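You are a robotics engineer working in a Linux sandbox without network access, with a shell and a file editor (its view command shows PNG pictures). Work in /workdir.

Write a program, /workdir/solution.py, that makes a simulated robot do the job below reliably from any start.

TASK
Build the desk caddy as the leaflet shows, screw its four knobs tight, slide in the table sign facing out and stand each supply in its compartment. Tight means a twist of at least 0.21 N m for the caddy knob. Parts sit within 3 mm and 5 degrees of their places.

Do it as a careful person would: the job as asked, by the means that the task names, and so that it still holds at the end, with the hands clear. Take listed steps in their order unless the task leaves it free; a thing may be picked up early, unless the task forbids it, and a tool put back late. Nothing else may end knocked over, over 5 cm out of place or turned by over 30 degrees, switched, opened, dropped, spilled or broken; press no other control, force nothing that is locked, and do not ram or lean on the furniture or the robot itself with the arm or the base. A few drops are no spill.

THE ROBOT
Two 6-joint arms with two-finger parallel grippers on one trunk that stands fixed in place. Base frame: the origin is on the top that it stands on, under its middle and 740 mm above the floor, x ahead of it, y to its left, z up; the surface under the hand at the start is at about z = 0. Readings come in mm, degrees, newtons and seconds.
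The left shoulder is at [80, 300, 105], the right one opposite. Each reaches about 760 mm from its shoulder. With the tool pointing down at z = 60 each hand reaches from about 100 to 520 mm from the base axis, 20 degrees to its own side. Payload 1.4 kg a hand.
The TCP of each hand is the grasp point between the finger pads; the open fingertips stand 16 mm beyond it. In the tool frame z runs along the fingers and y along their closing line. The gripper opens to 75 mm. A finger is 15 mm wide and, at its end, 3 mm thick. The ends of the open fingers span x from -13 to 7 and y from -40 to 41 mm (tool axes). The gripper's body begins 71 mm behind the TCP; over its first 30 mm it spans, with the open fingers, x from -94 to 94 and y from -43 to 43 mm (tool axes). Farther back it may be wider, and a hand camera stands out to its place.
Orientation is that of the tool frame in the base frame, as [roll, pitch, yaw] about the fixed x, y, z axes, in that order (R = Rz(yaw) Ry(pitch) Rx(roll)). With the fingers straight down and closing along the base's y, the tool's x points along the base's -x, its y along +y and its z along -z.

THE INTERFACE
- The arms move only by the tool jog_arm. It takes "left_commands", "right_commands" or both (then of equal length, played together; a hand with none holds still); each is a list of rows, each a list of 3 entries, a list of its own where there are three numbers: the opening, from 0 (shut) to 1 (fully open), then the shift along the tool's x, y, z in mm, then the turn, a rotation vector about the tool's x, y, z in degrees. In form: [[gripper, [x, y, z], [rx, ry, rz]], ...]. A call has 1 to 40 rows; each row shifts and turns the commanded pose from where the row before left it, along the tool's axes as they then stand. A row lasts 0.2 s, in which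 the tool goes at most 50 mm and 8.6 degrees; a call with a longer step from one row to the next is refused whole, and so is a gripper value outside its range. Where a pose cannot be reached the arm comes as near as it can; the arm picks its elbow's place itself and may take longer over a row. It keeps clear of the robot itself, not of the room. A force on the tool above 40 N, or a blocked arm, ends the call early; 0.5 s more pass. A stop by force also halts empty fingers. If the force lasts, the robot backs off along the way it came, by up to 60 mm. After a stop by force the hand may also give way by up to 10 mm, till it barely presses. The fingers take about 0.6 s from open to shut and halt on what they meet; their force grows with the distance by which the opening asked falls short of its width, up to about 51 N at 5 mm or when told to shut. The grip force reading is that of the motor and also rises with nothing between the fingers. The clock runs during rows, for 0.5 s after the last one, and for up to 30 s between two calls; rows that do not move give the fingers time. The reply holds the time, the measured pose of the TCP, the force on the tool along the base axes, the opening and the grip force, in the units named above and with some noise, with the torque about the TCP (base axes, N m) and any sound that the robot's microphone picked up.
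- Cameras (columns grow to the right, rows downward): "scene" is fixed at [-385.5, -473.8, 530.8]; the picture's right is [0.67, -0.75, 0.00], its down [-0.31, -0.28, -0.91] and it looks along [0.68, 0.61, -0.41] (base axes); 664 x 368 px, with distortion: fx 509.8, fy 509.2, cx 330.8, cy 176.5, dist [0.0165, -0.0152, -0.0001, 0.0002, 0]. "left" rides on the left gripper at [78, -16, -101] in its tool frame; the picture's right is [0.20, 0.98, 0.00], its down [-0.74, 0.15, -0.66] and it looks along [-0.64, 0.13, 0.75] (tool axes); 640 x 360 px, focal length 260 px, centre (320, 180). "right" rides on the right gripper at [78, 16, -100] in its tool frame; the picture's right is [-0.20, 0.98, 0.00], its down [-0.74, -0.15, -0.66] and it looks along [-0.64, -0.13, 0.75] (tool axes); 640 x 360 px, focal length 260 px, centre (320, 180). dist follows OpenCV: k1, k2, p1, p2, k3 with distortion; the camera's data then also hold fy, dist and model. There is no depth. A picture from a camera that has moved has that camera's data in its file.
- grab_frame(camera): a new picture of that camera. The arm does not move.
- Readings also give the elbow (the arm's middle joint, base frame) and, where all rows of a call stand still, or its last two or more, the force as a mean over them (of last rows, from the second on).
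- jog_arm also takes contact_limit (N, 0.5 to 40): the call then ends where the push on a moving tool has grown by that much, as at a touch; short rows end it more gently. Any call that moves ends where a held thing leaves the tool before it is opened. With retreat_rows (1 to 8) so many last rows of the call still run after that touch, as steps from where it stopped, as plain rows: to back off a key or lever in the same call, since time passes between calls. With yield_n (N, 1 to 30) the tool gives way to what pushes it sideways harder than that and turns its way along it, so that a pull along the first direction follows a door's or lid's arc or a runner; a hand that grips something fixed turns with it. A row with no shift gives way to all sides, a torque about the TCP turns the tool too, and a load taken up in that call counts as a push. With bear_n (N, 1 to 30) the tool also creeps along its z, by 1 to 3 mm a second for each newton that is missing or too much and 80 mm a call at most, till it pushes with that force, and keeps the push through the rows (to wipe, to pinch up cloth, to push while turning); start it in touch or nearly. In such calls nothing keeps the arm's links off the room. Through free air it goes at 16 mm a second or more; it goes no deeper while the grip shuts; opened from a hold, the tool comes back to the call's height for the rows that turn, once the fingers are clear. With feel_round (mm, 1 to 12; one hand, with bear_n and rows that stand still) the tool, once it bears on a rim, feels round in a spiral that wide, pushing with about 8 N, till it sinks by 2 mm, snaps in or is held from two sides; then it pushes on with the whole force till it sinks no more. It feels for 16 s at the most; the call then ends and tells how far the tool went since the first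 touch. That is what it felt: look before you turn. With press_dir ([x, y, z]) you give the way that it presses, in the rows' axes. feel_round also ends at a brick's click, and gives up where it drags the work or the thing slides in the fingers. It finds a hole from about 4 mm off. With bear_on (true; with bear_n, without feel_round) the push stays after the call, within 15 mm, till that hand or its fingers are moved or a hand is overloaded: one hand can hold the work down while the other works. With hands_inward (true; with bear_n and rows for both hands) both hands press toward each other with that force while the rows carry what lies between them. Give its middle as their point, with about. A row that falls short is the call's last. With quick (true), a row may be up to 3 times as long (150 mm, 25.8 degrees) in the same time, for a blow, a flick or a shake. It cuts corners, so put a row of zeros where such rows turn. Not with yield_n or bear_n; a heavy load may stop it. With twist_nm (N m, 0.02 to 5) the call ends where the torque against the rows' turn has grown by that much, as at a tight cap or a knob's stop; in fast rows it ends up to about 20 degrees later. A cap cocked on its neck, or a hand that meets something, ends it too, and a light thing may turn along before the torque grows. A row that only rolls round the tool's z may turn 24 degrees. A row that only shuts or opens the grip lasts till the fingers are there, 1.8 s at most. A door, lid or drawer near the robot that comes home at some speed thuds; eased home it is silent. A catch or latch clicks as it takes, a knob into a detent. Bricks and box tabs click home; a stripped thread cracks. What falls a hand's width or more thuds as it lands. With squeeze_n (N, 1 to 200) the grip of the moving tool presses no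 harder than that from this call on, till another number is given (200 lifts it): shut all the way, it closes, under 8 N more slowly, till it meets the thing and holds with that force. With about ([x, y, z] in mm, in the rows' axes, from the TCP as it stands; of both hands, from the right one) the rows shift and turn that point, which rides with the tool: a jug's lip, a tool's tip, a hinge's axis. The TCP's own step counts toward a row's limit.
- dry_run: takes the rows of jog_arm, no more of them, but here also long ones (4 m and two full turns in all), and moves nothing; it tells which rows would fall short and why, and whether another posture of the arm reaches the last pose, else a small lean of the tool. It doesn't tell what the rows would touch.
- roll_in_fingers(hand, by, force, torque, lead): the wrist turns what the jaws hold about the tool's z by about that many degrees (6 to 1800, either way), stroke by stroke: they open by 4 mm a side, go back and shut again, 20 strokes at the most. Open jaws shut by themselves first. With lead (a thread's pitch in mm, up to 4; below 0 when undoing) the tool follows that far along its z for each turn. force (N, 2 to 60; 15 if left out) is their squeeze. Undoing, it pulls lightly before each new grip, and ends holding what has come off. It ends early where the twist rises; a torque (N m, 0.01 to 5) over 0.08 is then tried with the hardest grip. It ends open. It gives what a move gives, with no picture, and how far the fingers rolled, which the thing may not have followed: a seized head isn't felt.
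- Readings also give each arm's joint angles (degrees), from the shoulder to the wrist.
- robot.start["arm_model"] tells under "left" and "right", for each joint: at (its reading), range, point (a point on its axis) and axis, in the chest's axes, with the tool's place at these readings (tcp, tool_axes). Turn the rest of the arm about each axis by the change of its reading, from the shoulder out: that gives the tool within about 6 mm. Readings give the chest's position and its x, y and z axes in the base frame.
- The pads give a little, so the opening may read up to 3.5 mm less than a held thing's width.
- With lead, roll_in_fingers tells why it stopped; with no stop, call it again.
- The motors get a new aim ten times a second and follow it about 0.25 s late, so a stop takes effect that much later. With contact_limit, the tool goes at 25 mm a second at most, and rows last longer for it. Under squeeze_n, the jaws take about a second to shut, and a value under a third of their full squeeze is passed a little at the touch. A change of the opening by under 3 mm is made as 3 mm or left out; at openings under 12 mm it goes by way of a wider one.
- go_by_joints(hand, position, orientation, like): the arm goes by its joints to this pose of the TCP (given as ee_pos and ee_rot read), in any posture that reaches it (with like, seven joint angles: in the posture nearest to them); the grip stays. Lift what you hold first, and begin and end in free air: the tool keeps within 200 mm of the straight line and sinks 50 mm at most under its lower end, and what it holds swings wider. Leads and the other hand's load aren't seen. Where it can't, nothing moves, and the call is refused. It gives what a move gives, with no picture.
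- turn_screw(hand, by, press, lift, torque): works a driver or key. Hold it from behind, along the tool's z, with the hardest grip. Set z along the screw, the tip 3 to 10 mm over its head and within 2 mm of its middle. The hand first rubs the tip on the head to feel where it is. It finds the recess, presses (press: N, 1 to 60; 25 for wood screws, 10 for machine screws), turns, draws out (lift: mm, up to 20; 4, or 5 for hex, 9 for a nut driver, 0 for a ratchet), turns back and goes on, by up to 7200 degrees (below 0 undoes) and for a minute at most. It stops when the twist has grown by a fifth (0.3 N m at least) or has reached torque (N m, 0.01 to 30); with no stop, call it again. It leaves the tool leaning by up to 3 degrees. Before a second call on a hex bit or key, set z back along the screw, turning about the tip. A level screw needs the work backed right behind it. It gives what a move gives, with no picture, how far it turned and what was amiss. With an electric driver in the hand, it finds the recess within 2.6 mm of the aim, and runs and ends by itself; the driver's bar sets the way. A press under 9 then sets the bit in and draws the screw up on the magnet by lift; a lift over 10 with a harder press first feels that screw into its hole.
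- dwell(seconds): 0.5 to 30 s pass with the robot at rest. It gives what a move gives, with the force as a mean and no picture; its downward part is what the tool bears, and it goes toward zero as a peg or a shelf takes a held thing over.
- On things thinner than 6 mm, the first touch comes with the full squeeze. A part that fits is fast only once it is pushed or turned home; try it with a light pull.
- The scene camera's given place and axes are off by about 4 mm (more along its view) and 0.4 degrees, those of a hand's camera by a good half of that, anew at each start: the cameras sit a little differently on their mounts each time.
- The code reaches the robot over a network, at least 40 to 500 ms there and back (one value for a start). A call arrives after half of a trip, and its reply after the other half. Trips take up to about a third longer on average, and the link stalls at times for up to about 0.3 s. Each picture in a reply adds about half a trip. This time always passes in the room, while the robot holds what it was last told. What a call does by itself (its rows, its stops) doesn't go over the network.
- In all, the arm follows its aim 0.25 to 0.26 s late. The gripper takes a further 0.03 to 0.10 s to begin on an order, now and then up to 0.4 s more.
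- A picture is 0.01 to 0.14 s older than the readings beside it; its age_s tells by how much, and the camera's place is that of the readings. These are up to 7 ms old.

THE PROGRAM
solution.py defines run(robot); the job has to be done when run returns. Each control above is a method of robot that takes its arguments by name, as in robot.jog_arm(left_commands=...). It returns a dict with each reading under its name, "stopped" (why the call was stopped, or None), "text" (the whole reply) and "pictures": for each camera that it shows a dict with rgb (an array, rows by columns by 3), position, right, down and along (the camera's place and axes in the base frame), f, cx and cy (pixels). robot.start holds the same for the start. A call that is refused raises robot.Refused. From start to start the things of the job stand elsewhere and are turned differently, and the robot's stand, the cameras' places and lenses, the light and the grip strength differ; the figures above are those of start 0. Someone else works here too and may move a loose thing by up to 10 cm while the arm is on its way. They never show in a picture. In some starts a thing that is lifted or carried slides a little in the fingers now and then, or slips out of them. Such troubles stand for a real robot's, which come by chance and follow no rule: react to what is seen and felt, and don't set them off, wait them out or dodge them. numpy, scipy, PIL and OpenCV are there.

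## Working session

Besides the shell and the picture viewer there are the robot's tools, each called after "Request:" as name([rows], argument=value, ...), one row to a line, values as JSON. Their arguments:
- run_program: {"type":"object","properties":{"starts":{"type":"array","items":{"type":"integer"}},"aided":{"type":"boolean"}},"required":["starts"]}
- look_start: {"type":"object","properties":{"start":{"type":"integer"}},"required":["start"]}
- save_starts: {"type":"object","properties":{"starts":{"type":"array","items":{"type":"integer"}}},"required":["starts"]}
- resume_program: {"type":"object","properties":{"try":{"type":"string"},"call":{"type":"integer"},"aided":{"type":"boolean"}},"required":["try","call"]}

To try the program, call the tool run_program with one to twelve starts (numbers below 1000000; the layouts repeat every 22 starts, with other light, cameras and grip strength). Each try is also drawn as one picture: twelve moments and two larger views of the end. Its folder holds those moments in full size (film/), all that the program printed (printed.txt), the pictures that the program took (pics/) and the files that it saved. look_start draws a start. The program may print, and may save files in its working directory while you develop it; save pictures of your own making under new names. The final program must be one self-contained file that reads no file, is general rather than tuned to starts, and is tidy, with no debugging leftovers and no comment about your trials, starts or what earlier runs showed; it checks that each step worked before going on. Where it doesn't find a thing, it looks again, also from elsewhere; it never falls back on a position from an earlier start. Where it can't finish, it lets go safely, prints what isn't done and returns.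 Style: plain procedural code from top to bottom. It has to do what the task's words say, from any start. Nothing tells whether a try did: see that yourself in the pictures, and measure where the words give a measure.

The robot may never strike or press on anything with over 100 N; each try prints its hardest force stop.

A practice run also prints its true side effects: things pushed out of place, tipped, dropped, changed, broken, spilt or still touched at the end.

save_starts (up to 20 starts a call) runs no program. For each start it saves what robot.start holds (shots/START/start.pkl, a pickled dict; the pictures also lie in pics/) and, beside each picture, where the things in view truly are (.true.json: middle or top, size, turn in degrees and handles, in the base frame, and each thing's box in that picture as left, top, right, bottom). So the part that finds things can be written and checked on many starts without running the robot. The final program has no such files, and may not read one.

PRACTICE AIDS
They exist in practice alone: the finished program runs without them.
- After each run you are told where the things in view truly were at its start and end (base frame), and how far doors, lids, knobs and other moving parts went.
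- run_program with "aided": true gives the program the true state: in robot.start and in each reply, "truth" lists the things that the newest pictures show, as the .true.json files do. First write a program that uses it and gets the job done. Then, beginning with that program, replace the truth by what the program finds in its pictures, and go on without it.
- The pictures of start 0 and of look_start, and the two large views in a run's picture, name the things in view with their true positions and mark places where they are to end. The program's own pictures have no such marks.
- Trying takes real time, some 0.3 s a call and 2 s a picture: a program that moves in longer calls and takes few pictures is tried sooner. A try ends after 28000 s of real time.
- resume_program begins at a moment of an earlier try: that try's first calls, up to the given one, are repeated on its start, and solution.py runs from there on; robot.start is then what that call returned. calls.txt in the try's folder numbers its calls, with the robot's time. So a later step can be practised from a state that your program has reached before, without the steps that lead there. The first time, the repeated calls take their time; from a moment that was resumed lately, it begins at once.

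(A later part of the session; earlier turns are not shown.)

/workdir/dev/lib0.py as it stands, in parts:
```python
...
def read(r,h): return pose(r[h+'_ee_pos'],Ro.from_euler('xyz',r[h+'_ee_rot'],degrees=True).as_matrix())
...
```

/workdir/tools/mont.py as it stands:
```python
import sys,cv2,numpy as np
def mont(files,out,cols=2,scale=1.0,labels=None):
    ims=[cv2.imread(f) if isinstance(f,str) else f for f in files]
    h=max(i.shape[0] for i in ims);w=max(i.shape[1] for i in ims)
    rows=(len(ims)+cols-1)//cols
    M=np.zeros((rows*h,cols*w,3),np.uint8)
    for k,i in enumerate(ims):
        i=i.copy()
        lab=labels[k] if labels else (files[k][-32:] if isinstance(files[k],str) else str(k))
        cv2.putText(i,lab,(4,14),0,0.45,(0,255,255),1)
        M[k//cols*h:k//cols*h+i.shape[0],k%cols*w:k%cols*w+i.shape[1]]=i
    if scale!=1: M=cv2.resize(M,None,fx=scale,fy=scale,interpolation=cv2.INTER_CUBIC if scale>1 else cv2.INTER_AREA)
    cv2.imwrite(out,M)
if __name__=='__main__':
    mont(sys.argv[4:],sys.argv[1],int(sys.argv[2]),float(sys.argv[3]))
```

```bash
mkdir -p /workdir/src && cd /workdir && cat > src/a_geometry.py <<'E'
"""Builds the desk caddy: posts, walls, dividers, knobs, table sign and supplies.

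Lengths are in mm, angles in degrees, poses are 4 x 4 matrices. Everything that is known about the
robot and the table is kept in one dict, `job`.
"""
import cv2
import numpy as np
from scipy.optimize import least_squares
from scipy.spatial import ConvexHull
from scipy.spatial.transform import Rotation

# ---------------------------------------------------------------- poses

X, Y, Z = 0, 1, 2
DOWN = np.diag([-1.0, 1.0, -1.0])


def spin(axis, degrees):
    """Rotation matrices about one of the three axes."""
    a = np.radians(degrees)
    i, j = (axis + 1) % 3, (axis + 2) % 3
    R = np.zeros(np.shape(a) + (3, 3))
    R[..., axis, axis] = 1
    R[..., i, i] = R[..., j, j] = np.cos(a)
    R[..., j, i], R[..., i, j] = np.sin(a), -np.sin(a)
    return R


def pose(place=(0, 0, 0), R=np.eye(3)):
    T = np.zeros(np.broadcast_shapes(np.shape(place)[:-1], R.shape[:-2]) + (4, 4))
    T[..., :3, :3], T[..., :3, 3], T[..., 3, 3] = R, place, 1
    return T


def upright(x, y, z=0.0, yaw=0.0):
    return pose([x, y, z], spin(Z, yaw))


def inv(T):
    R = np.swapaxes(T[..., :3, :3], -1, -2)
    return pose(-np.einsum("...ij,...j->...i", R, T[..., :3, 3]), R)


def apply(T, points):
    return points @ np.swapaxes(T[..., :3, :3], -1, -2) + (T[:3, 3] if T.ndim == 2 else T[..., None, :3, 3])


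def raised(T, height):
    return pose([0, 0, height]) @ T


def yaw_of(T):
    return np.degrees(np.arctan2(T[1, 0], T[0, 0]))


def wrap(degrees, period=360):
    return (degrees + period / 2) % period - period / 2


def nudge(T, step):
    """T moved in its own axes by three shifts and a rotation vector."""
    return T @ pose(step[:3], Rotation.from_rotvec(step[3:], degrees=True).as_matrix())


def offset(A, B):
    """The step that nudges A to B."""
    D = inv(A) @ B
    return np.concatenate([D[..., :3, 3], Rotation.from_matrix(D[..., :3, :3]).as_rotvec(degrees=True)], -1)


def between(A, B, count):
    """Poses on the straight way from A to B, without A."""
    return np.array([nudge(A, offset(A, B) * k / count) for k in range(1, count + 1)])


def ramp(x, zero, one):
    return np.clip((x - zero) / (one - zero), 0, 1)


def band(x, a, b, c, d):
    return np.minimum(ramp(x, a, b), ramp(x, d, c))


# ---------------------------------------------------------------- the arms' kinematics

SIDE = {"left": 1, "right": -1}
LOWEST = np.array([-148, -88, 2, -88, 2, -118.0])
HIGHEST = np.array([173, 118, 175, 88, 178, 118.0])
UPPER_ARM, FOREARM, FOREARM_BEND, WRIST_LINK, SHOULDER_OUT = 264.0, 252.24, 13.76, 74.0, 20.0
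WRIST_IN_TOOL = np.array([-44.0, 0.0, -166.3])


def arm_root(hand):
    return np.array([60.0, 300.0 * SIDE[hand], 105.0])


def arm_chain(hand, q):
    """Shoulder, elbow and the two wrist joints at the joint angles q, and the tool's pose."""
    q = np.moveaxis(np.asarray(q, float), -1, 0)
    swing, pitch = spin(Z, -SIDE[hand] * q[0]), q[1] + q[2] + q[3] - 180
    joints = [arm_root(hand) + SHOULDER_OUT * swing[..., X]]
    for length, angle in ((UPPER_ARM, q[1]), (FOREARM, q[1] + q[2] - FOREARM_BEND), (-WRIST_LINK, pitch)):
        joints.append(joints[-1] + length * (swing @ spin(Y, angle))[..., Z])
    R = swing @ spin(Y, pitch) @ spin(X, SIDE[hand] * (q[4] - 90)) @ spin(Z, SIDE[hand] * q[5]) @ DOWN
    return joints, pose(joints[-1] - R @ WRIST_IN_TOOL, R)


def tool_at(hand, q):
    return arm_chain(hand, q)[1]


def joints_for(hand, T):
    """Joint angles for the tool pose T; not a number where it is too far away."""
    wrist = T[..., :3, 3] + T[..., :3, :3] @ WRIST_IN_TOOL - arm_root(hand)
    swing = np.degrees(np.arctan2(wrist[..., Y], wrist[..., X]))
    M = spin(Z, -swing) @ T[..., :3, :3] @ DOWN
    pitch = np.arctan2(M[..., 0, 2], M[..., 2, 2])
    lean = np.degrees(np.arcsin(np.clip(-M[..., 1, 2], -1, 1)))
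    roll = np.degrees(np.arctan2(M[..., 1, 0], M[..., 1, 1]))
    out = np.hypot(wrist[..., X], wrist[..., Y]) - SHOULDER_OUT + WRIST_LINK * np.sin(pitch)
    up = wrist[..., Z] + WRIST_LINK * np.cos(pitch)
    cosine = (out ** 2 + up ** 2 - UPPER_ARM ** 2 - FOREARM ** 2) / (2 * UPPER_ARM * FOREARM)
    bend = np.arccos(np.where(np.abs(cosine) <= 1, cosine, np.nan))
    shoulder = np.degrees(np.arctan2(out, up) - np.arctan2(FOREARM * np.sin(bend), UPPER_ARM + FOREARM * cosine))
    elbow = np.degrees(bend) + FOREARM_BEND
    s = SIDE[hand]
    return np.stack([-s * swing, shoulder, elbow, 180 + np.degrees(pitch) - shoulder - elbow, 90 + s * lean, s * roll], -1)


def joint_room(q):
    """Degrees left to the nearest joint limit."""
    return np.nan_to_num(np.minimum(q - LOWEST, HIGHEST - q).min(-1), nan=-999)


E
cat > src/b_models.py <<'E'
# ---------------------------------------------------------------- shapes of the things

TABLE, WOOD, BROWN, RED, YELLOW, GREEN, BLUE, TEAL, WHITE, ORANGE, PURPLE, BLACK, OTHER = range(13)


def make_model(boxes=(), cylinders=(), hulls=(), lines=(), step=2.5):
    """A shape with points along its edges.

    Boxes are (x0, x1, y0, y1, z0, z1, colour), upright cylinders (x, y, radius, z0, z1, colour),
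    hulls are corner lists of black convex pieces, and lines are further edges (from, to).
    """
    boxes, cylinders = np.array(boxes, float).reshape(-1, 7), np.array(cylinders, float).reshape(-1, 6)
    low, high = np.minimum(boxes[:, 0:6:2], boxes[:, 1:6:2]), np.maximum(boxes[:, 0:6:2], boxes[:, 1:6:2])
    points, directions, unit = [np.zeros((0, 3))], [np.zeros((0, 3))], np.eye(3)
    for lo, hi in zip(low, high):
        for i in np.flatnonzero(hi - lo >= 2):
            j, k = (i + 1) % 3, (i + 2) % 3
            around = 0.01 * np.array([a * unit[j] + b * unit[k] for a in (-1, 1) for b in (-1, 1)])
            for u, v in ((lo[j], lo[k]), (lo[j], hi[k]), (hi[j], lo[k]), (hi[j], hi[k])):
                p = spaced(lo[i], hi[i], step)[:, None] * unit[i] + u * unit[j] + v * unit[k]
                near = (p[:, None] + around)[:, :, None]
                filled = ((near > low) & (near < high)).all(3).any(2).sum(1)
                p = p[(filled == 1) | ((filled == 3) & ((hi - lo).min() > 0.5))]
                points.append(p)
                directions.append(np.tile(unit[i], (len(p), 1)))
    for x, y, radius, z0, z1, _ in cylinders:
        rim = spin(Z, spaced(0, 360, min(30, np.degrees(step / radius))))
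        for z in (z0, z1) if z1 - z0 > 0.5 else (z1,):
            points.append([x, y, z] + radius * rim[..., X])
            directions.append(rim[..., Y])
    for a, b in np.array(lines, float):
        length = np.linalg.norm(b - a)
        points.append(a + spaced(0, 1, step / length)[:, None] * (b - a))
        directions.append(np.tile((b - a) / length, (len(points[-1]), 1)))
    points = np.vstack(points)
    return dict(boxes=boxes, low=low, high=high, cylinders=cylinders, step=step,
                hulls=[ConvexHull(corners).equations for corners in hulls],
                colours=np.r_[boxes[:, 6], cylinders[:, 5], [BLACK] * len(hulls)].astype(int),
                points=points, directions=np.vstack(directions), bounds=(points.min(0), points.max(0)))


def spaced(start, end, step):
    count = max(2, int((end - start) / step))
    return start + (np.arange(count) + 0.5) / count * (end - start)


def mirrored(boxes):
    return boxes + [(-b[1], -b[0]) + b[2:] for b in boxes]


def joined(parts):
    """One model from (model, pose) pairs that are turned by quarter turns only."""
    boxes, cylinders = [], []
    for model, T in parts:
        for lo, hi, colour in zip(apply(T, model["low"]), apply(T, model["high"]), model["colours"]):
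            boxes.append([*np.c_[lo, hi].ravel().round(3), colour])
        for x, y, radius, z0, z1, colour in model["cylinders"]:
            cylinders.append([*apply(T, np.array([x, y, 0]))[:2], radius, z0 + T[2, 3], z1 + T[2, 3], colour])
    return make_model(boxes, cylinders, step=3.0)


def finger_model(width):
    """Both fingers at this opening and the gripper's body, in the tool frame."""
    tip, knee, shoulder = (7.06, 2.08, 13.37), (7.96, 6.43, -14.79), (9.02, 21.45, -53.51)
    end, far_knee, far_top = (2.97, 0, 17.01), (-9.22, 0, 10.79), (-44.91, 0, -40.53)
    lower = [tip, knee, end, far_knee, (7.06, 0, 13.4), (7.96, 0, -14.8), (-27, 0, -14.8), (-27, 3, -14.8)]
    upper = [knee, shoulder, far_top, (7.96, 0, -14.8), (-27, 0, -14.8), (14, 0, -68), (14, 26, -66), (-50, 0, -68)]
    hulls, lines = [], []
    for s in (1, -1):
        flip, shift = np.array([1, s, 1]), np.array([0, s * width / 2, 0])
        hulls += [np.array(corners) * flip + shift for corners in (lower, upper)]
        lines += list(np.array([(tip, knee), (knee, shoulder), (far_knee, far_top)]) * flip + shift)
    hulls.append([(x, y, z) for x in (-60, 20) for y in (-43, 43) for z in (-85, -62)])
    return make_model(hulls=hulls, lines=lines)


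STUD, FLOOR, POCKET_FLOOR, RIM, STUD_TOP = 54.0, 10.0, 6.0, 72.0, 80.0
CORNERS = [(-STUD, -STUD), (STUD, -STUD), (STUD, STUD), (-STUD, STUD)]
BASE = make_model(
    [(-70, 70, -70, 70, 0, POCKET_FLOOR, WOOD)]
    + [b + (POCKET_FLOOR, FLOOR, WOOD) for b in ((-70, 70, -41.5, 41.5), (-41.5, 41.5, -70, 70), (-70, 70, 66.5, 70),
                                                 (-70, 70, -70, -66.5), (66.5, 70, -70, 70), (-70, -66.5, -70, 70))]
    + [(-36, 36, -68.2, -58, FLOOR, FLOOR + 0.1, RED), (58, 68.2, -36, 36, FLOOR, FLOOR + 0.1, YELLOW),
       (-36, 36, 58, 68.2, FLOOR, FLOOR + 0.1, GREEN), (-68.2, -58, -36, 36, FLOOR, FLOOR + 0.1, BLUE)],
    [(x, y, radius, z0, z1, OTHER) for x, y in CORNERS for radius, z0, z1 in ((2.7, POCKET_FLOOR, 72), (2.9, 72, 79.6))],
    step=3.0)
POST = make_model([(-12, 6, -12, 6, 0, 66, BROWN), (-12, 12, -12, -3, 0, 66, BROWN), (-12, -3, -12, 12, 0, 66, BROWN),
                   (3, 12, 3, 12, 0, 66, BROWN)], [(0, 0, 3.4, 66, 66.1, OTHER)], step=2.0)
WALL = {colour: make_model([(-47.5, 47.5, -2.5, 2.5, 0, 62, colour)] + mirrored([(2.5, 6.3, 2.5, 6.3, 0, 62, colour)]))
        for colour in (YELLOW, GREEN, BLUE)}
WALL[RED] = make_model([(-47.5, 47.5, -2.5, 2.5, 0, 62, RED), (-27.8, 27.8, -9, -2.5, 8, 11, RED)] + mirrored(
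    [(2.5, 6.3, 2.5, 6.3, 0, 62, RED), (24.8, 27.8, -9, -2.5, 11, 62, RED), (20.5, 24.8, -9, -6.7, 11, 62, RED)]))
LOWER = make_model([(-51, 51, -2, 2, 0, 30, WHITE)] + mirrored([(2.5, 51, -2, 2, 30, 60, WHITE)]))
UPPER = make_model([(-51, 51, -2, 2, 30, 60, TEAL)] + mirrored([(2.5, 51, -2, 2, 0, 30, TEAL)]))
SIGN = make_model([(-24, 24, -1.5, 1.5, 0, 50, WOOD)])
KNOB = make_model(cylinders=[(0, 0, 14, 0, 14, BLACK)], step=2.0)
CRAYONS = make_model(cylinders=[(0, 0, 20.5, 0, 102, ORANGE)])
STICK = make_model(cylinders=[(0, 0, 15, 0, 110, PURPLE)])
PENCILS = make_model(cylinders=[(0, 0, 17.5, 0, 112, BLACK)])
BOTTLE = make_model(cylinders=[(0, 0, 19, 0, 100, WHITE), (0, 0, 8, 100, 130, TEAL)])


E
cat > src/c_vision.py <<'E'
# ---------------------------------------------------------------- pictures

def make_view(picture, camera):
    """A picture with its camera's pose and, for each colour, how much each pixel looks like it."""
    rgb = picture["rgb"].astype(np.float32)
    log = np.log(cv2.GaussianBlur(rgb, (0, 0), 0.8) + 6)
    a, b, light = log[..., 0] - log[..., 1], log[..., 2] - log[..., 1], log.max(2)
    table = (a < -0.06) & (a > -0.26) & (b < 0.0) & (b > -0.24) & (log[..., 1] > 4.3)
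    if table.mean() > 0.03:
        a, b, light = a - np.median(a[table]) - 0.13, b - np.median(b[table]) - 0.11, light - np.median(light[table])
    else:
        light = light - 4.95
    like = np.zeros((OTHER + 1,) + a.shape, np.float32)
    like[TABLE] = band(a, -0.3, -0.22, -0.08, -0.03) * band(b, -0.36, -0.26, -0.03, 0.05) * ramp(light, -1.1, -0.8)
    like[WOOD] = band(a, 0.0, 0.07, 0.22, 0.32) * band(b, -0.75, -0.55, -0.2, -0.12) * ramp(light, -1.0, -0.7)
    like[BROWN] = band(a, 0.1, 0.22, 0.5, 0.62) * band(b, -0.95, -0.8, -0.24, -0.15)
    like[RED] = ramp(a, 0.45, 0.65) * ramp(b + 0.6 * a, -0.1, 0.15)
    like[YELLOW] = band(a, -0.1, 0.0, 0.32, 0.42) * ramp(b, -0.62, -0.85)
    like[GREEN] = ramp(a, -0.25, -0.42) * ramp(b, -0.25, -0.42)
    like[BLUE] = ramp(b, 0.15, 0.35) * ramp(a, 0.02, -0.1)
    like[TEAL] = ramp(a, -0.28, -0.42) * band(b, -0.28, -0.18, 0.1, 0.2)
    like[WHITE] = band(a, -0.08, -0.04, 0.05, 0.09) * band(b, -0.2, -0.14, 0.06, 0.12) * ramp(light, -0.6, -0.35)
    like[ORANGE] = ramp(a, 0.4, 0.52) * ramp(b + 0.6 * a, -0.15, -0.35)
    like[PURPLE] = ramp(a, 0.08, 0.2) * ramp(b, 0.2, 0.35)
    like[BLACK] = band(a, -0.16, -0.09, 0.1, 0.18) * band(b, -0.32, -0.22, 0.12, 0.2) * ramp(light, -0.45, -0.75)
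    return dict(rgb=rgb, like=like, blurred={}, camera=camera, focal=picture["f"],
                centre=np.array([picture["cx"], picture["cy"]]) - 0.5)


def project(view, points):
    local = apply(inv(view["camera"]), points)
    return view["focal"] * local[..., :2] / np.maximum(local[..., 2:], 1) + view["centre"]


def rays(view, pixels):
    flat = (pixels - view["centre"]) / view["focal"]
    return np.concatenate([flat, np.ones(pixels.shape[:-1] + (1,))], -1) @ view["camera"][:3, :3].T


def inside(view, pixels, border=3):
    height, width = view["rgb"].shape[:2]
    return ((pixels > border) & (pixels < np.array([width, height]) - 1 - border)).all(-1)


def sample(image, pixels):
    pixels = pixels.astype(np.float32)
    return cv2.remap(image, pixels[..., 0], pixels[..., 1], cv2.INTER_LINEAR, borderMode=cv2.BORDER_REPLICATE)


def blurred(view, colour, blur):
    if (colour, blur) not in view["blurred"]:
        view["blurred"][colour, blur] = cv2.GaussianBlur(view["like"][colour], (0, 0), blur)
    return view["blurred"][colour, blur]


# ---------------------------------------------------------------- fitting shapes to pictures

def cast(bodies, eye, directions):
    """The nearest hit along each ray: how far along, on which body, and its colour."""
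    count = len(directions)
    far, who, colour = np.full(count, 1e9), np.full(count, -1), np.full(count, -1)
    for n, body in enumerate(bodies):
        model, start = body["model"], apply(inv(body["pose"]), eye)
        d = directions @ body["pose"][:3, :3]
        d = np.where(np.abs(d) < 1e-9, 1e-9, d)
        enter = np.full((count, len(model["low"])), -1e9)
        leave = -enter
        for i in range(3):
            u, v = np.outer(1 / d[:, i], model["low"][:, i] - start[i]), np.outer(1 / d[:, i], model["high"][:, i] - start[i])
            enter, leave = np.maximum(enter, np.minimum(u, v)), np.minimum(leave, np.maximum(u, v))
        round_ones = model["cylinders"]
        to_axis, flat = round_ones[:, :2] - start[:2], (d[:, :2] ** 2).sum(1)[:, None]
        middle = d[:, :2] @ to_axis.T / flat
        half = np.sqrt(np.maximum(middle ** 2 - ((to_axis ** 2).sum(1) - (round_ones[:, 2] - 0.03) ** 2) / flat, 0))
        u, v = np.outer(1 / d[:, Z], round_ones[:, 3] - start[Z]), np.outer(1 / d[:, Z], round_ones[:, 4] - start[Z])
        enter = np.c_[enter, np.maximum(middle - half, np.minimum(u, v))]
        leave = np.c_[leave, np.minimum(middle + half, np.maximum(u, v))]
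        for planes in model["hulls"]:
            rate = d @ planes[:, :3].T + 1e-12
            at = -(planes[:, :3] @ start + planes[:, 3]) / rate
            enter = np.c_[enter, np.where(rate < 0, at, -1e9).max(1)]
            leave = np.c_[leave, np.where(rate > 0, at, 1e9).min(1)]
        hits = np.where((enter < leave) & (enter > 0), enter, 1e9)
        first, nearest = hits.argmin(1), hits.min(1)
        nearer = nearest < far
        far[nearer], who[nearer], colour[nearer] = nearest[nearer], n, model["colours"][first[nearer]]
    return far, who, colour


def visible_edges(view, bodies):
    """Edge points of the first body that can be seen, their normals in the picture and the colours beside them."""
    model, T, eye = bodies[0]["model"], bodies[0]["pose"], view["camera"][:3, 3]
    points, directions = [model["points"]], [model["directions"]]
    for x, y, radius, z0, z1, _ in model["cylinders"]:
        dx, dy = apply(inv(T), eye)[:2] - (x, y)
        if np.hypot(dx, dy) > 1.2 * radius and z1 - z0 >= 2:
            heights = spaced(z0, z1, model["step"])[:, None] * [0, 0, 1]
            for a in np.arctan2(dy, dx) + np.arccos(radius / np.hypot(dx, dy)) * np.array([1, -1]):
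                points.append([x + radius * np.cos(a), y + radius * np.sin(a), 0] + heights)
                directions.append(np.tile([0, 0, 1.0], (len(heights), 1)))
    points, directions = np.vstack(points), np.vstack(directions)
    world = apply(T, points)
    seen = inside(view, project(view, world)) & ((world - eye) @ view["camera"][:3, Z] > 20)
    seen[seen] = cast(bodies, eye, world[seen] - eye)[0] > 0.997
    points, pixels = points[seen], project(view, world[seen])
    along = project(view, apply(T, points + 0.1 * directions[seen])) - pixels
    normals = along[:, ::-1] * [-1, 1] / (np.linalg.norm(along, axis=1)[:, None] + 1e-9)
    sides = np.array([cast(bodies, eye, rays(view, pixels + s * normals))[2] for s in (-1.2, 1.2)]).T
    return dict(points=points, normals=normals, sides=sides)


def match_by_colour(view, pixels, edges, reach):
    """For each edge point, where along its normal the expected colours change, and how clearly."""
    steps, sides = np.arange(-reach - 3, reach + 3.01), edges["sides"]
    lines = pixels[:, None] + steps[:, None] * edges["normals"][:, None]
    profile, used = np.zeros(lines.shape[:2]), np.zeros(len(pixels))
    for colour in set(np.unique(sides)) - {-1, OTHER}:
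        for side, sign in ((0, 1), (1, -1)):
            chosen = (sides[:, side] == colour) & (sides[:, 1 - side] != colour)
            if chosen.any():
                profile[chosen] += sign * sample(view["like"][colour], lines[chosen])
                used[chosen] += 1
    mean = (profile[:, :-2] + profile[:, 1:-1] + profile[:, 2:]) / 3
    change, steps = (mean[:, :-3] - mean[:, 3:]) / np.maximum(used, 1)[:, None], (steps[5:] + steps[:-5]) / 2
    best = (change * np.exp(-0.5 * (steps / (1.3 * reach)) ** 2)).argmax(1)
    return steps[best], ramp(change[np.arange(len(best)), best], 0.35, 0.7)


def match_by_contrast(view, pixels, edges, reach):
    """For each edge point, where along its normal the nearest clear edge lies, to a fraction of a pixel."""
    steps, normals = np.arange(-reach - 1.5, reach + 1.51, 0.5), edges["normals"]
    lines = pixels[:, None] + steps[:, None] * normals[:, None]
    profile = sum(sample(view["rgb"], lines + k * (normals[:, ::-1] * [1, -1])[:, None]) for k in (-1, 0, 1)) / 3
    change, steps = np.linalg.norm(profile[:, 3:] - profile[:, :-3], axis=2), (steps[3:] + steps[:-3]) / 2
    peaks = (change[:, 1:-1] >= change[:, 2:]) & (change[:, 1:-1] > change[:, :-2])
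    best = (peaks * change[:, 1:-1] * np.exp(-0.5 * (steps[1:-1] / (0.7 * reach)) ** 2)).argmax(1)
    rows = np.arange(len(best))
    before, top, after = (change[rows, best + k] for k in range(3))
    at = steps[best + 1] + 0.25 * (before - after) / np.minimum(before - 2 * top + after, -1e-6)
    return np.clip(at, -reach, reach), peaks[rows, best] * ramp(top, 6, 30)


ROUGH_TO_FINE = [(match_by_colour, 9), (match_by_colour, 5), (match_by_colour, 3),
                 (match_by_contrast, 2.5), (match_by_contrast, 1.5), (match_by_contrast, 1.5)]


def fit(view, bodies, leeway, expected=None, stages=ROUGH_TO_FINE):
    """Moves the first body till its edges lie on those in the picture; returns the share that does.

    leeway tells how far the body may be from the expected pose, along and about its own axes.
    """
    body, pull, share = bodies[0], np.diag(1.0 / np.square(leeway)), 0.0
    expected = body["pose"] if expected is None else expected
    for match, reach in stages:
        edges = visible_edges(view, bodies)
        points, normals = edges["points"], edges["normals"]
        if len(points) < 8:
            return 0.0
        pixels = project(view, apply(body["pose"], points))
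        shift, clarity = match(view, pixels, edges, reach)
        goal = pixels + shift[:, None] * normals
        for cut in (2.0, 1.0, 0.6, 0.6):
            T = inv(view["camera"]) @ body["pose"]
            local = apply(T, points)
            misfit = ((goal - view["focal"] * local[:, :2] / local[:, 2:] - view["centre"]) * normals).sum(1)
            slope = np.c_[normals, -(normals * local[:, :2]).sum(1) / local[:, 2]] * view["focal"] / local[:, 2:] @ T[:3, :3]
            slope = np.c_[slope, np.radians(np.cross(points, slope))]
            weight = clarity * np.maximum(0, 1 - (misfit / (cut * reach)) ** 2) ** 2 / (0.4 * reach) ** 2
            step = np.linalg.solve(slope.T @ (slope * weight[:, None]) + pull,
                                   slope.T @ (weight * misfit) - pull @ offset(expected, body["pose"]))
            body["pose"] = nudge(body["pose"], step)
        outline = edges["sides"][:, 0] != edges["sides"][:, 1]
        share = ((clarity > 0.2) & (np.abs(misfit) < 0.8))[outline].sum() / max(outline.sum(), 8)
    return share


def outline_scores(view, bodies, poses, blur=3):
    """For each of these poses of the first body, how well the colours change across its outline."""
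    edges = visible_edges(view, bodies)
    chosen = np.flatnonzero(edges["sides"][:, 0] != edges["sides"][:, 1])
    chosen = chosen[::1 + len(chosen) // 150]
    scores = np.zeros(len(poses))
    if len(chosen) < 8:
        return scores
    pixels = project(view, apply(poses, edges["points"][chosen]))
    normals, sides = edges["normals"][chosen], edges["sides"][chosen]
    for colour in set(np.unique(sides)) - {OTHER}:
        image = blurred(view, max(colour, TABLE), blur)
        for side, sign in ((0, -1), (1, 1)):
            k = sides[:, side] == colour
            if k.any():
                across = sign * blur * normals[k]
                scores += (sample(image, pixels[:, k] + across) - sample(image, pixels[:, k] - across)).sum(1)
    return scores / len(chosen)


def shifted(T, span, step, turns=(0,)):
    """Poses on a level grid round T, each with these turns."""
    grid = np.arange(-span, span + 1e-6, step)
    shifts = pose(np.array([(x, y, 0) for x in grid for y in grid]))
    return (shifts[:, None] @ T @ pose(R=spin(Z, np.array(turns, float)))).reshape(-1, 4, 4)


def colour_share(view, bodies):
    """How much the visible part of the first body has the colours that it should have."""
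    pixels = project(view, apply(bodies[0]["pose"], bodies[0]["model"]["points"]))
    (u0, v0), (u1, v1) = pixels.min(0), pixels.max(0)
    grid = np.stack(np.meshgrid(np.linspace(u0, u1, 30), np.linspace(v0, v1, 30)), -1).reshape(-1, 2)
    grid = grid[inside(view, grid)]
    _, who, colour = cast(bodies, view["camera"][:3, 3], rays(view, grid))
    mine = (who == 0) & (colour != OTHER)
    columns, rows = grid[mine].round().astype(int).T
    return view["like"][colour[mine], rows, columns].sum() / max(mine.sum(), 20)


E
python3 - <<'E'
import numpy as np,glob
exec(open('/workdir/dev/lib0.py').read())
old=dict(ik=ik,fk=fk)
for f in sorted(glob.glob('/workdir/src/[a-c]_*.py')): exec(open(f).read())
rng=np.random.default_rng(0)
for h in SIDE:
    q=rng.uniform(LOWEST*.6+HIGHEST*.4,LOWEST*.3+HIGHEST*.7,(5,6))
    T=tool_at(h,q);print(np.abs(T[0]-old['fk'](h,q[0])).max(),np.abs(joints_for(h,T)-q).max())
print(len(finger_model(75)['points']),len(joined([(BASE,np.eye(4)),(POST,upright(54,54,6,180))])['points']))
E
```

```text
0.003249359670917329 4.263256414560601e-14
0.0034254652524339235 5.684341886080802e-14
104 1528
```

```bash
cd /workdir && python3 - <<'E'
import sys;sys.path.insert(0,'tools')
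from mont import mont
mont([f'shots/{s}/pics/000_scene.png' for s in (2,3,9,18,20,8)],'v/a.png',2,1.2)
E
```

```text
(no output)
```

View /workdir/v/a.png

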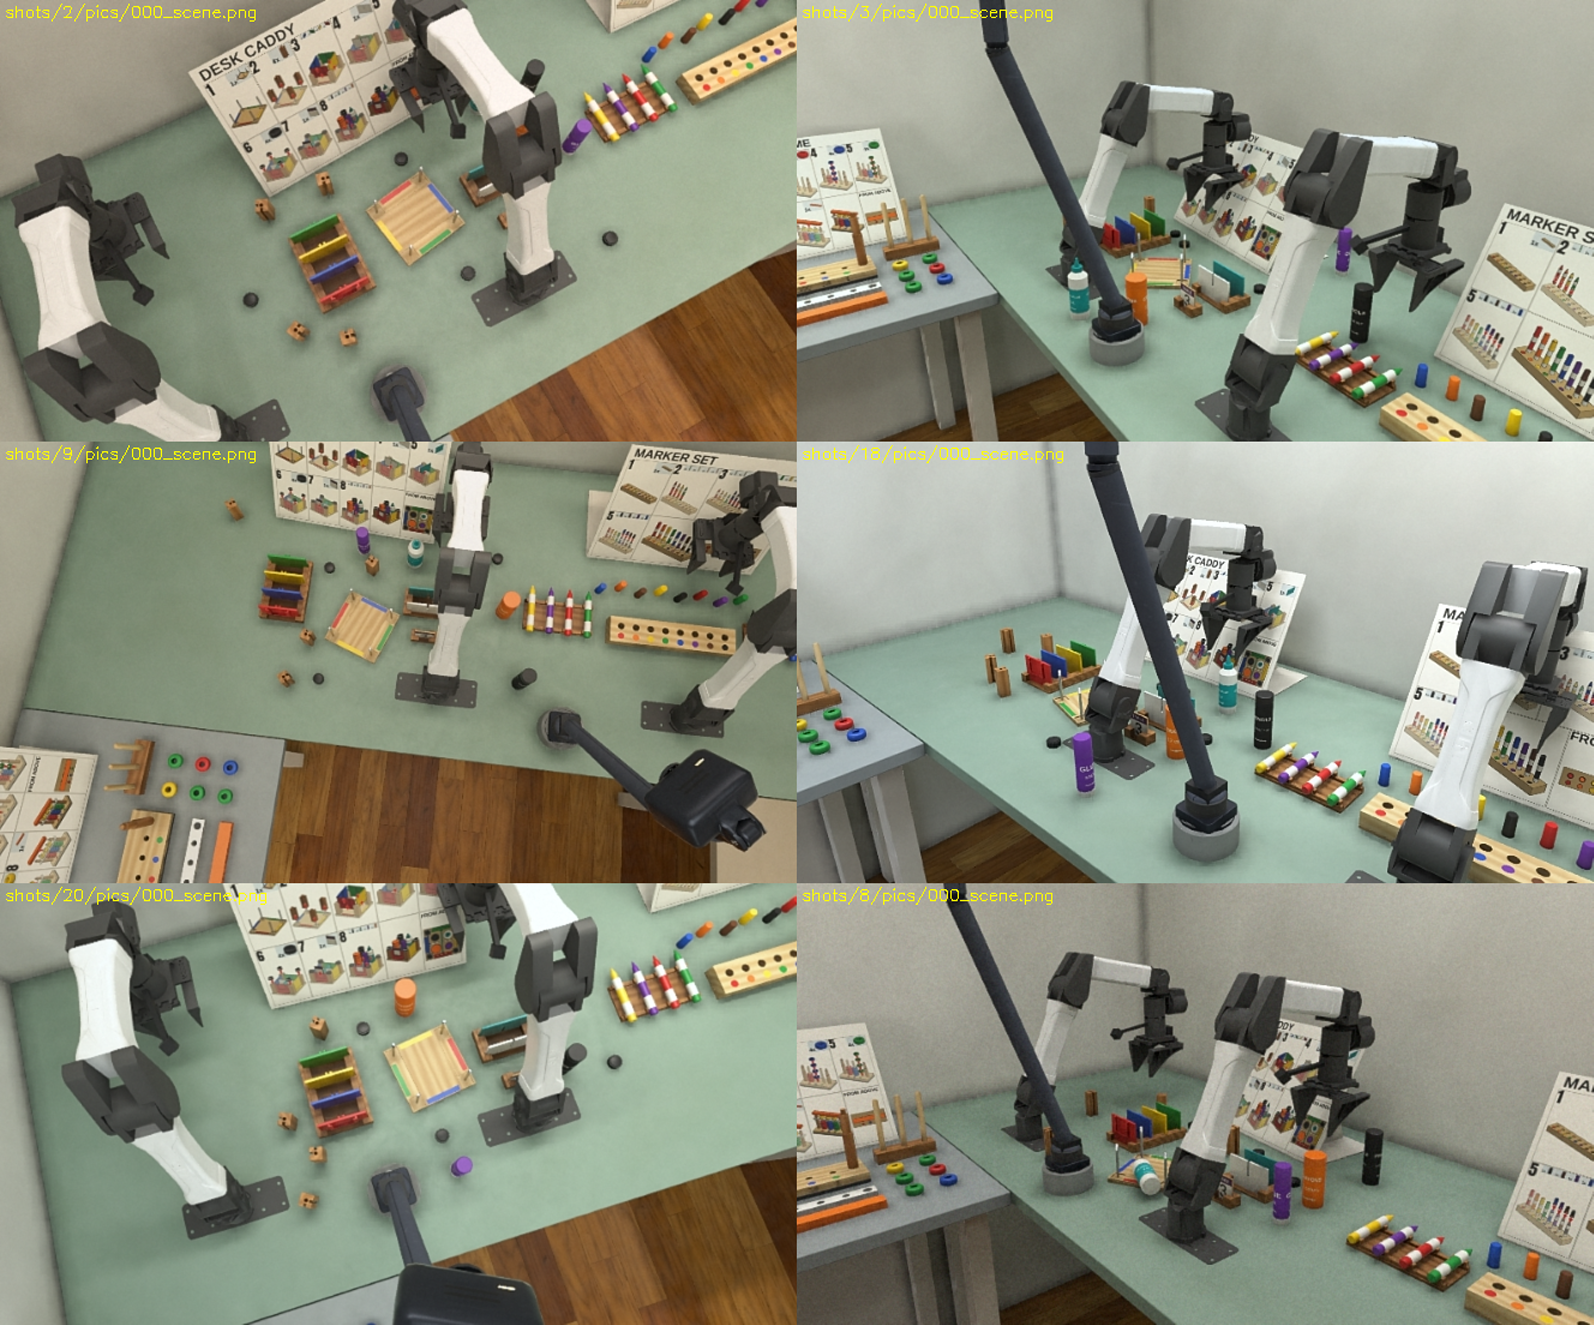

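```bash
cd /workdir && cat > /tmp/t.py <<'E'
import numpy as np,pickle
np.set_printoptions(precision=0,suppress=True)
def ray(s,u,v):
    p=pickle.load(open(f'shots/{s}/start.pkl','rb'))['pictures']['scene']
    return np.array(p['position']),np.array(p['along'])+np.array(p['right'])*(u-p['cx'])/p['f']+np.array(p['down'])*(v-p['cy'])/p['f']
def pl(s,u,v,ax,val):
    o,d=ray(s,u,v);return o+d*(val-o[ax])/d[ax]
print('pole');
for s,pts in {3:[(266.7,291.7),(259,250),(165,41.7)],18:[(340,336.7),(333,278),(255,11.7)]}.items(): print([pl(s,*p,1,0) for p in pts])
print(pl(9,468,239,2,30),pl(20,329,258,2,30),pl(2,333,325,2,30))
print('leaflet');
a=pl(2,223,163,2,0);print(a,pl(2,157,58,1,a[1]))
print(pl(20,225,104,2,0),pl(20,387.5,66,2,0),pl(9,230,62.5,2,0),pl(9,490,95,2,0),pl(3,532,296,2,0));b=pl(3,532,296,2,0);print(pl(3,588,171,1,b[1]))
print('plate',pl(9,330,215,2,0),pl(9,333,194,2,0),pl(9,397,200,2,0),pl(9,396,222,2,0))
print('table',pl(9,20,222,2,0),pl(9,664,297,2,0),pl(9,78,0,2,0),pl(2,0,158,2,0),pl(2,664,218,2,0),pl(20,10,85,2,0),pl(18,218,130,2,0))
print('markers',pl(9,437,160,2,10),pl(9,440,130,2,10),pl(9,613,178,2,10),pl(2,487,95,2,10),pl(3,415,290,2,10))
E
python3 /tmp/t.py
```

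```text
pole
[array([ 0., -0., -4.]), array([-12.,   0., 104.]), array([-161.,    0.,  541.])]
[array([ -7.,   0., -10.]), array([-27.,  -0., 126.]), array([-166.,    0.,  563.])]
[-7.  1. 30.] [ 1.  2. 30.] [-3. -7. 30.]
leaflet
[449.  58.   0.] [524.  58. 368.]
[440. 140.   0.] [ 419. -281.    0.] [466. 770.   0.] [450. -54.   0.] [ 455. -352.    0.]
[ 592. -352.  258.]
plate [ 20. 399.   0.] [ 83. 397.   0.] [ 87. 207.   0.] [ 21. 204.   0.]
table [-105. 1299.    0.] [-104. -566.    0.] [ 629. 1301.    0.] [708. 533.   0.] [-145. -802.    0.] [648. 646.   0.] [ 630. 1258.    0.]
markers [219.  99.  10.] [314.  96.  10.] [ 224. -424.   10.] [ 307. -601.   10.] [ 255. -200.   10.]
```

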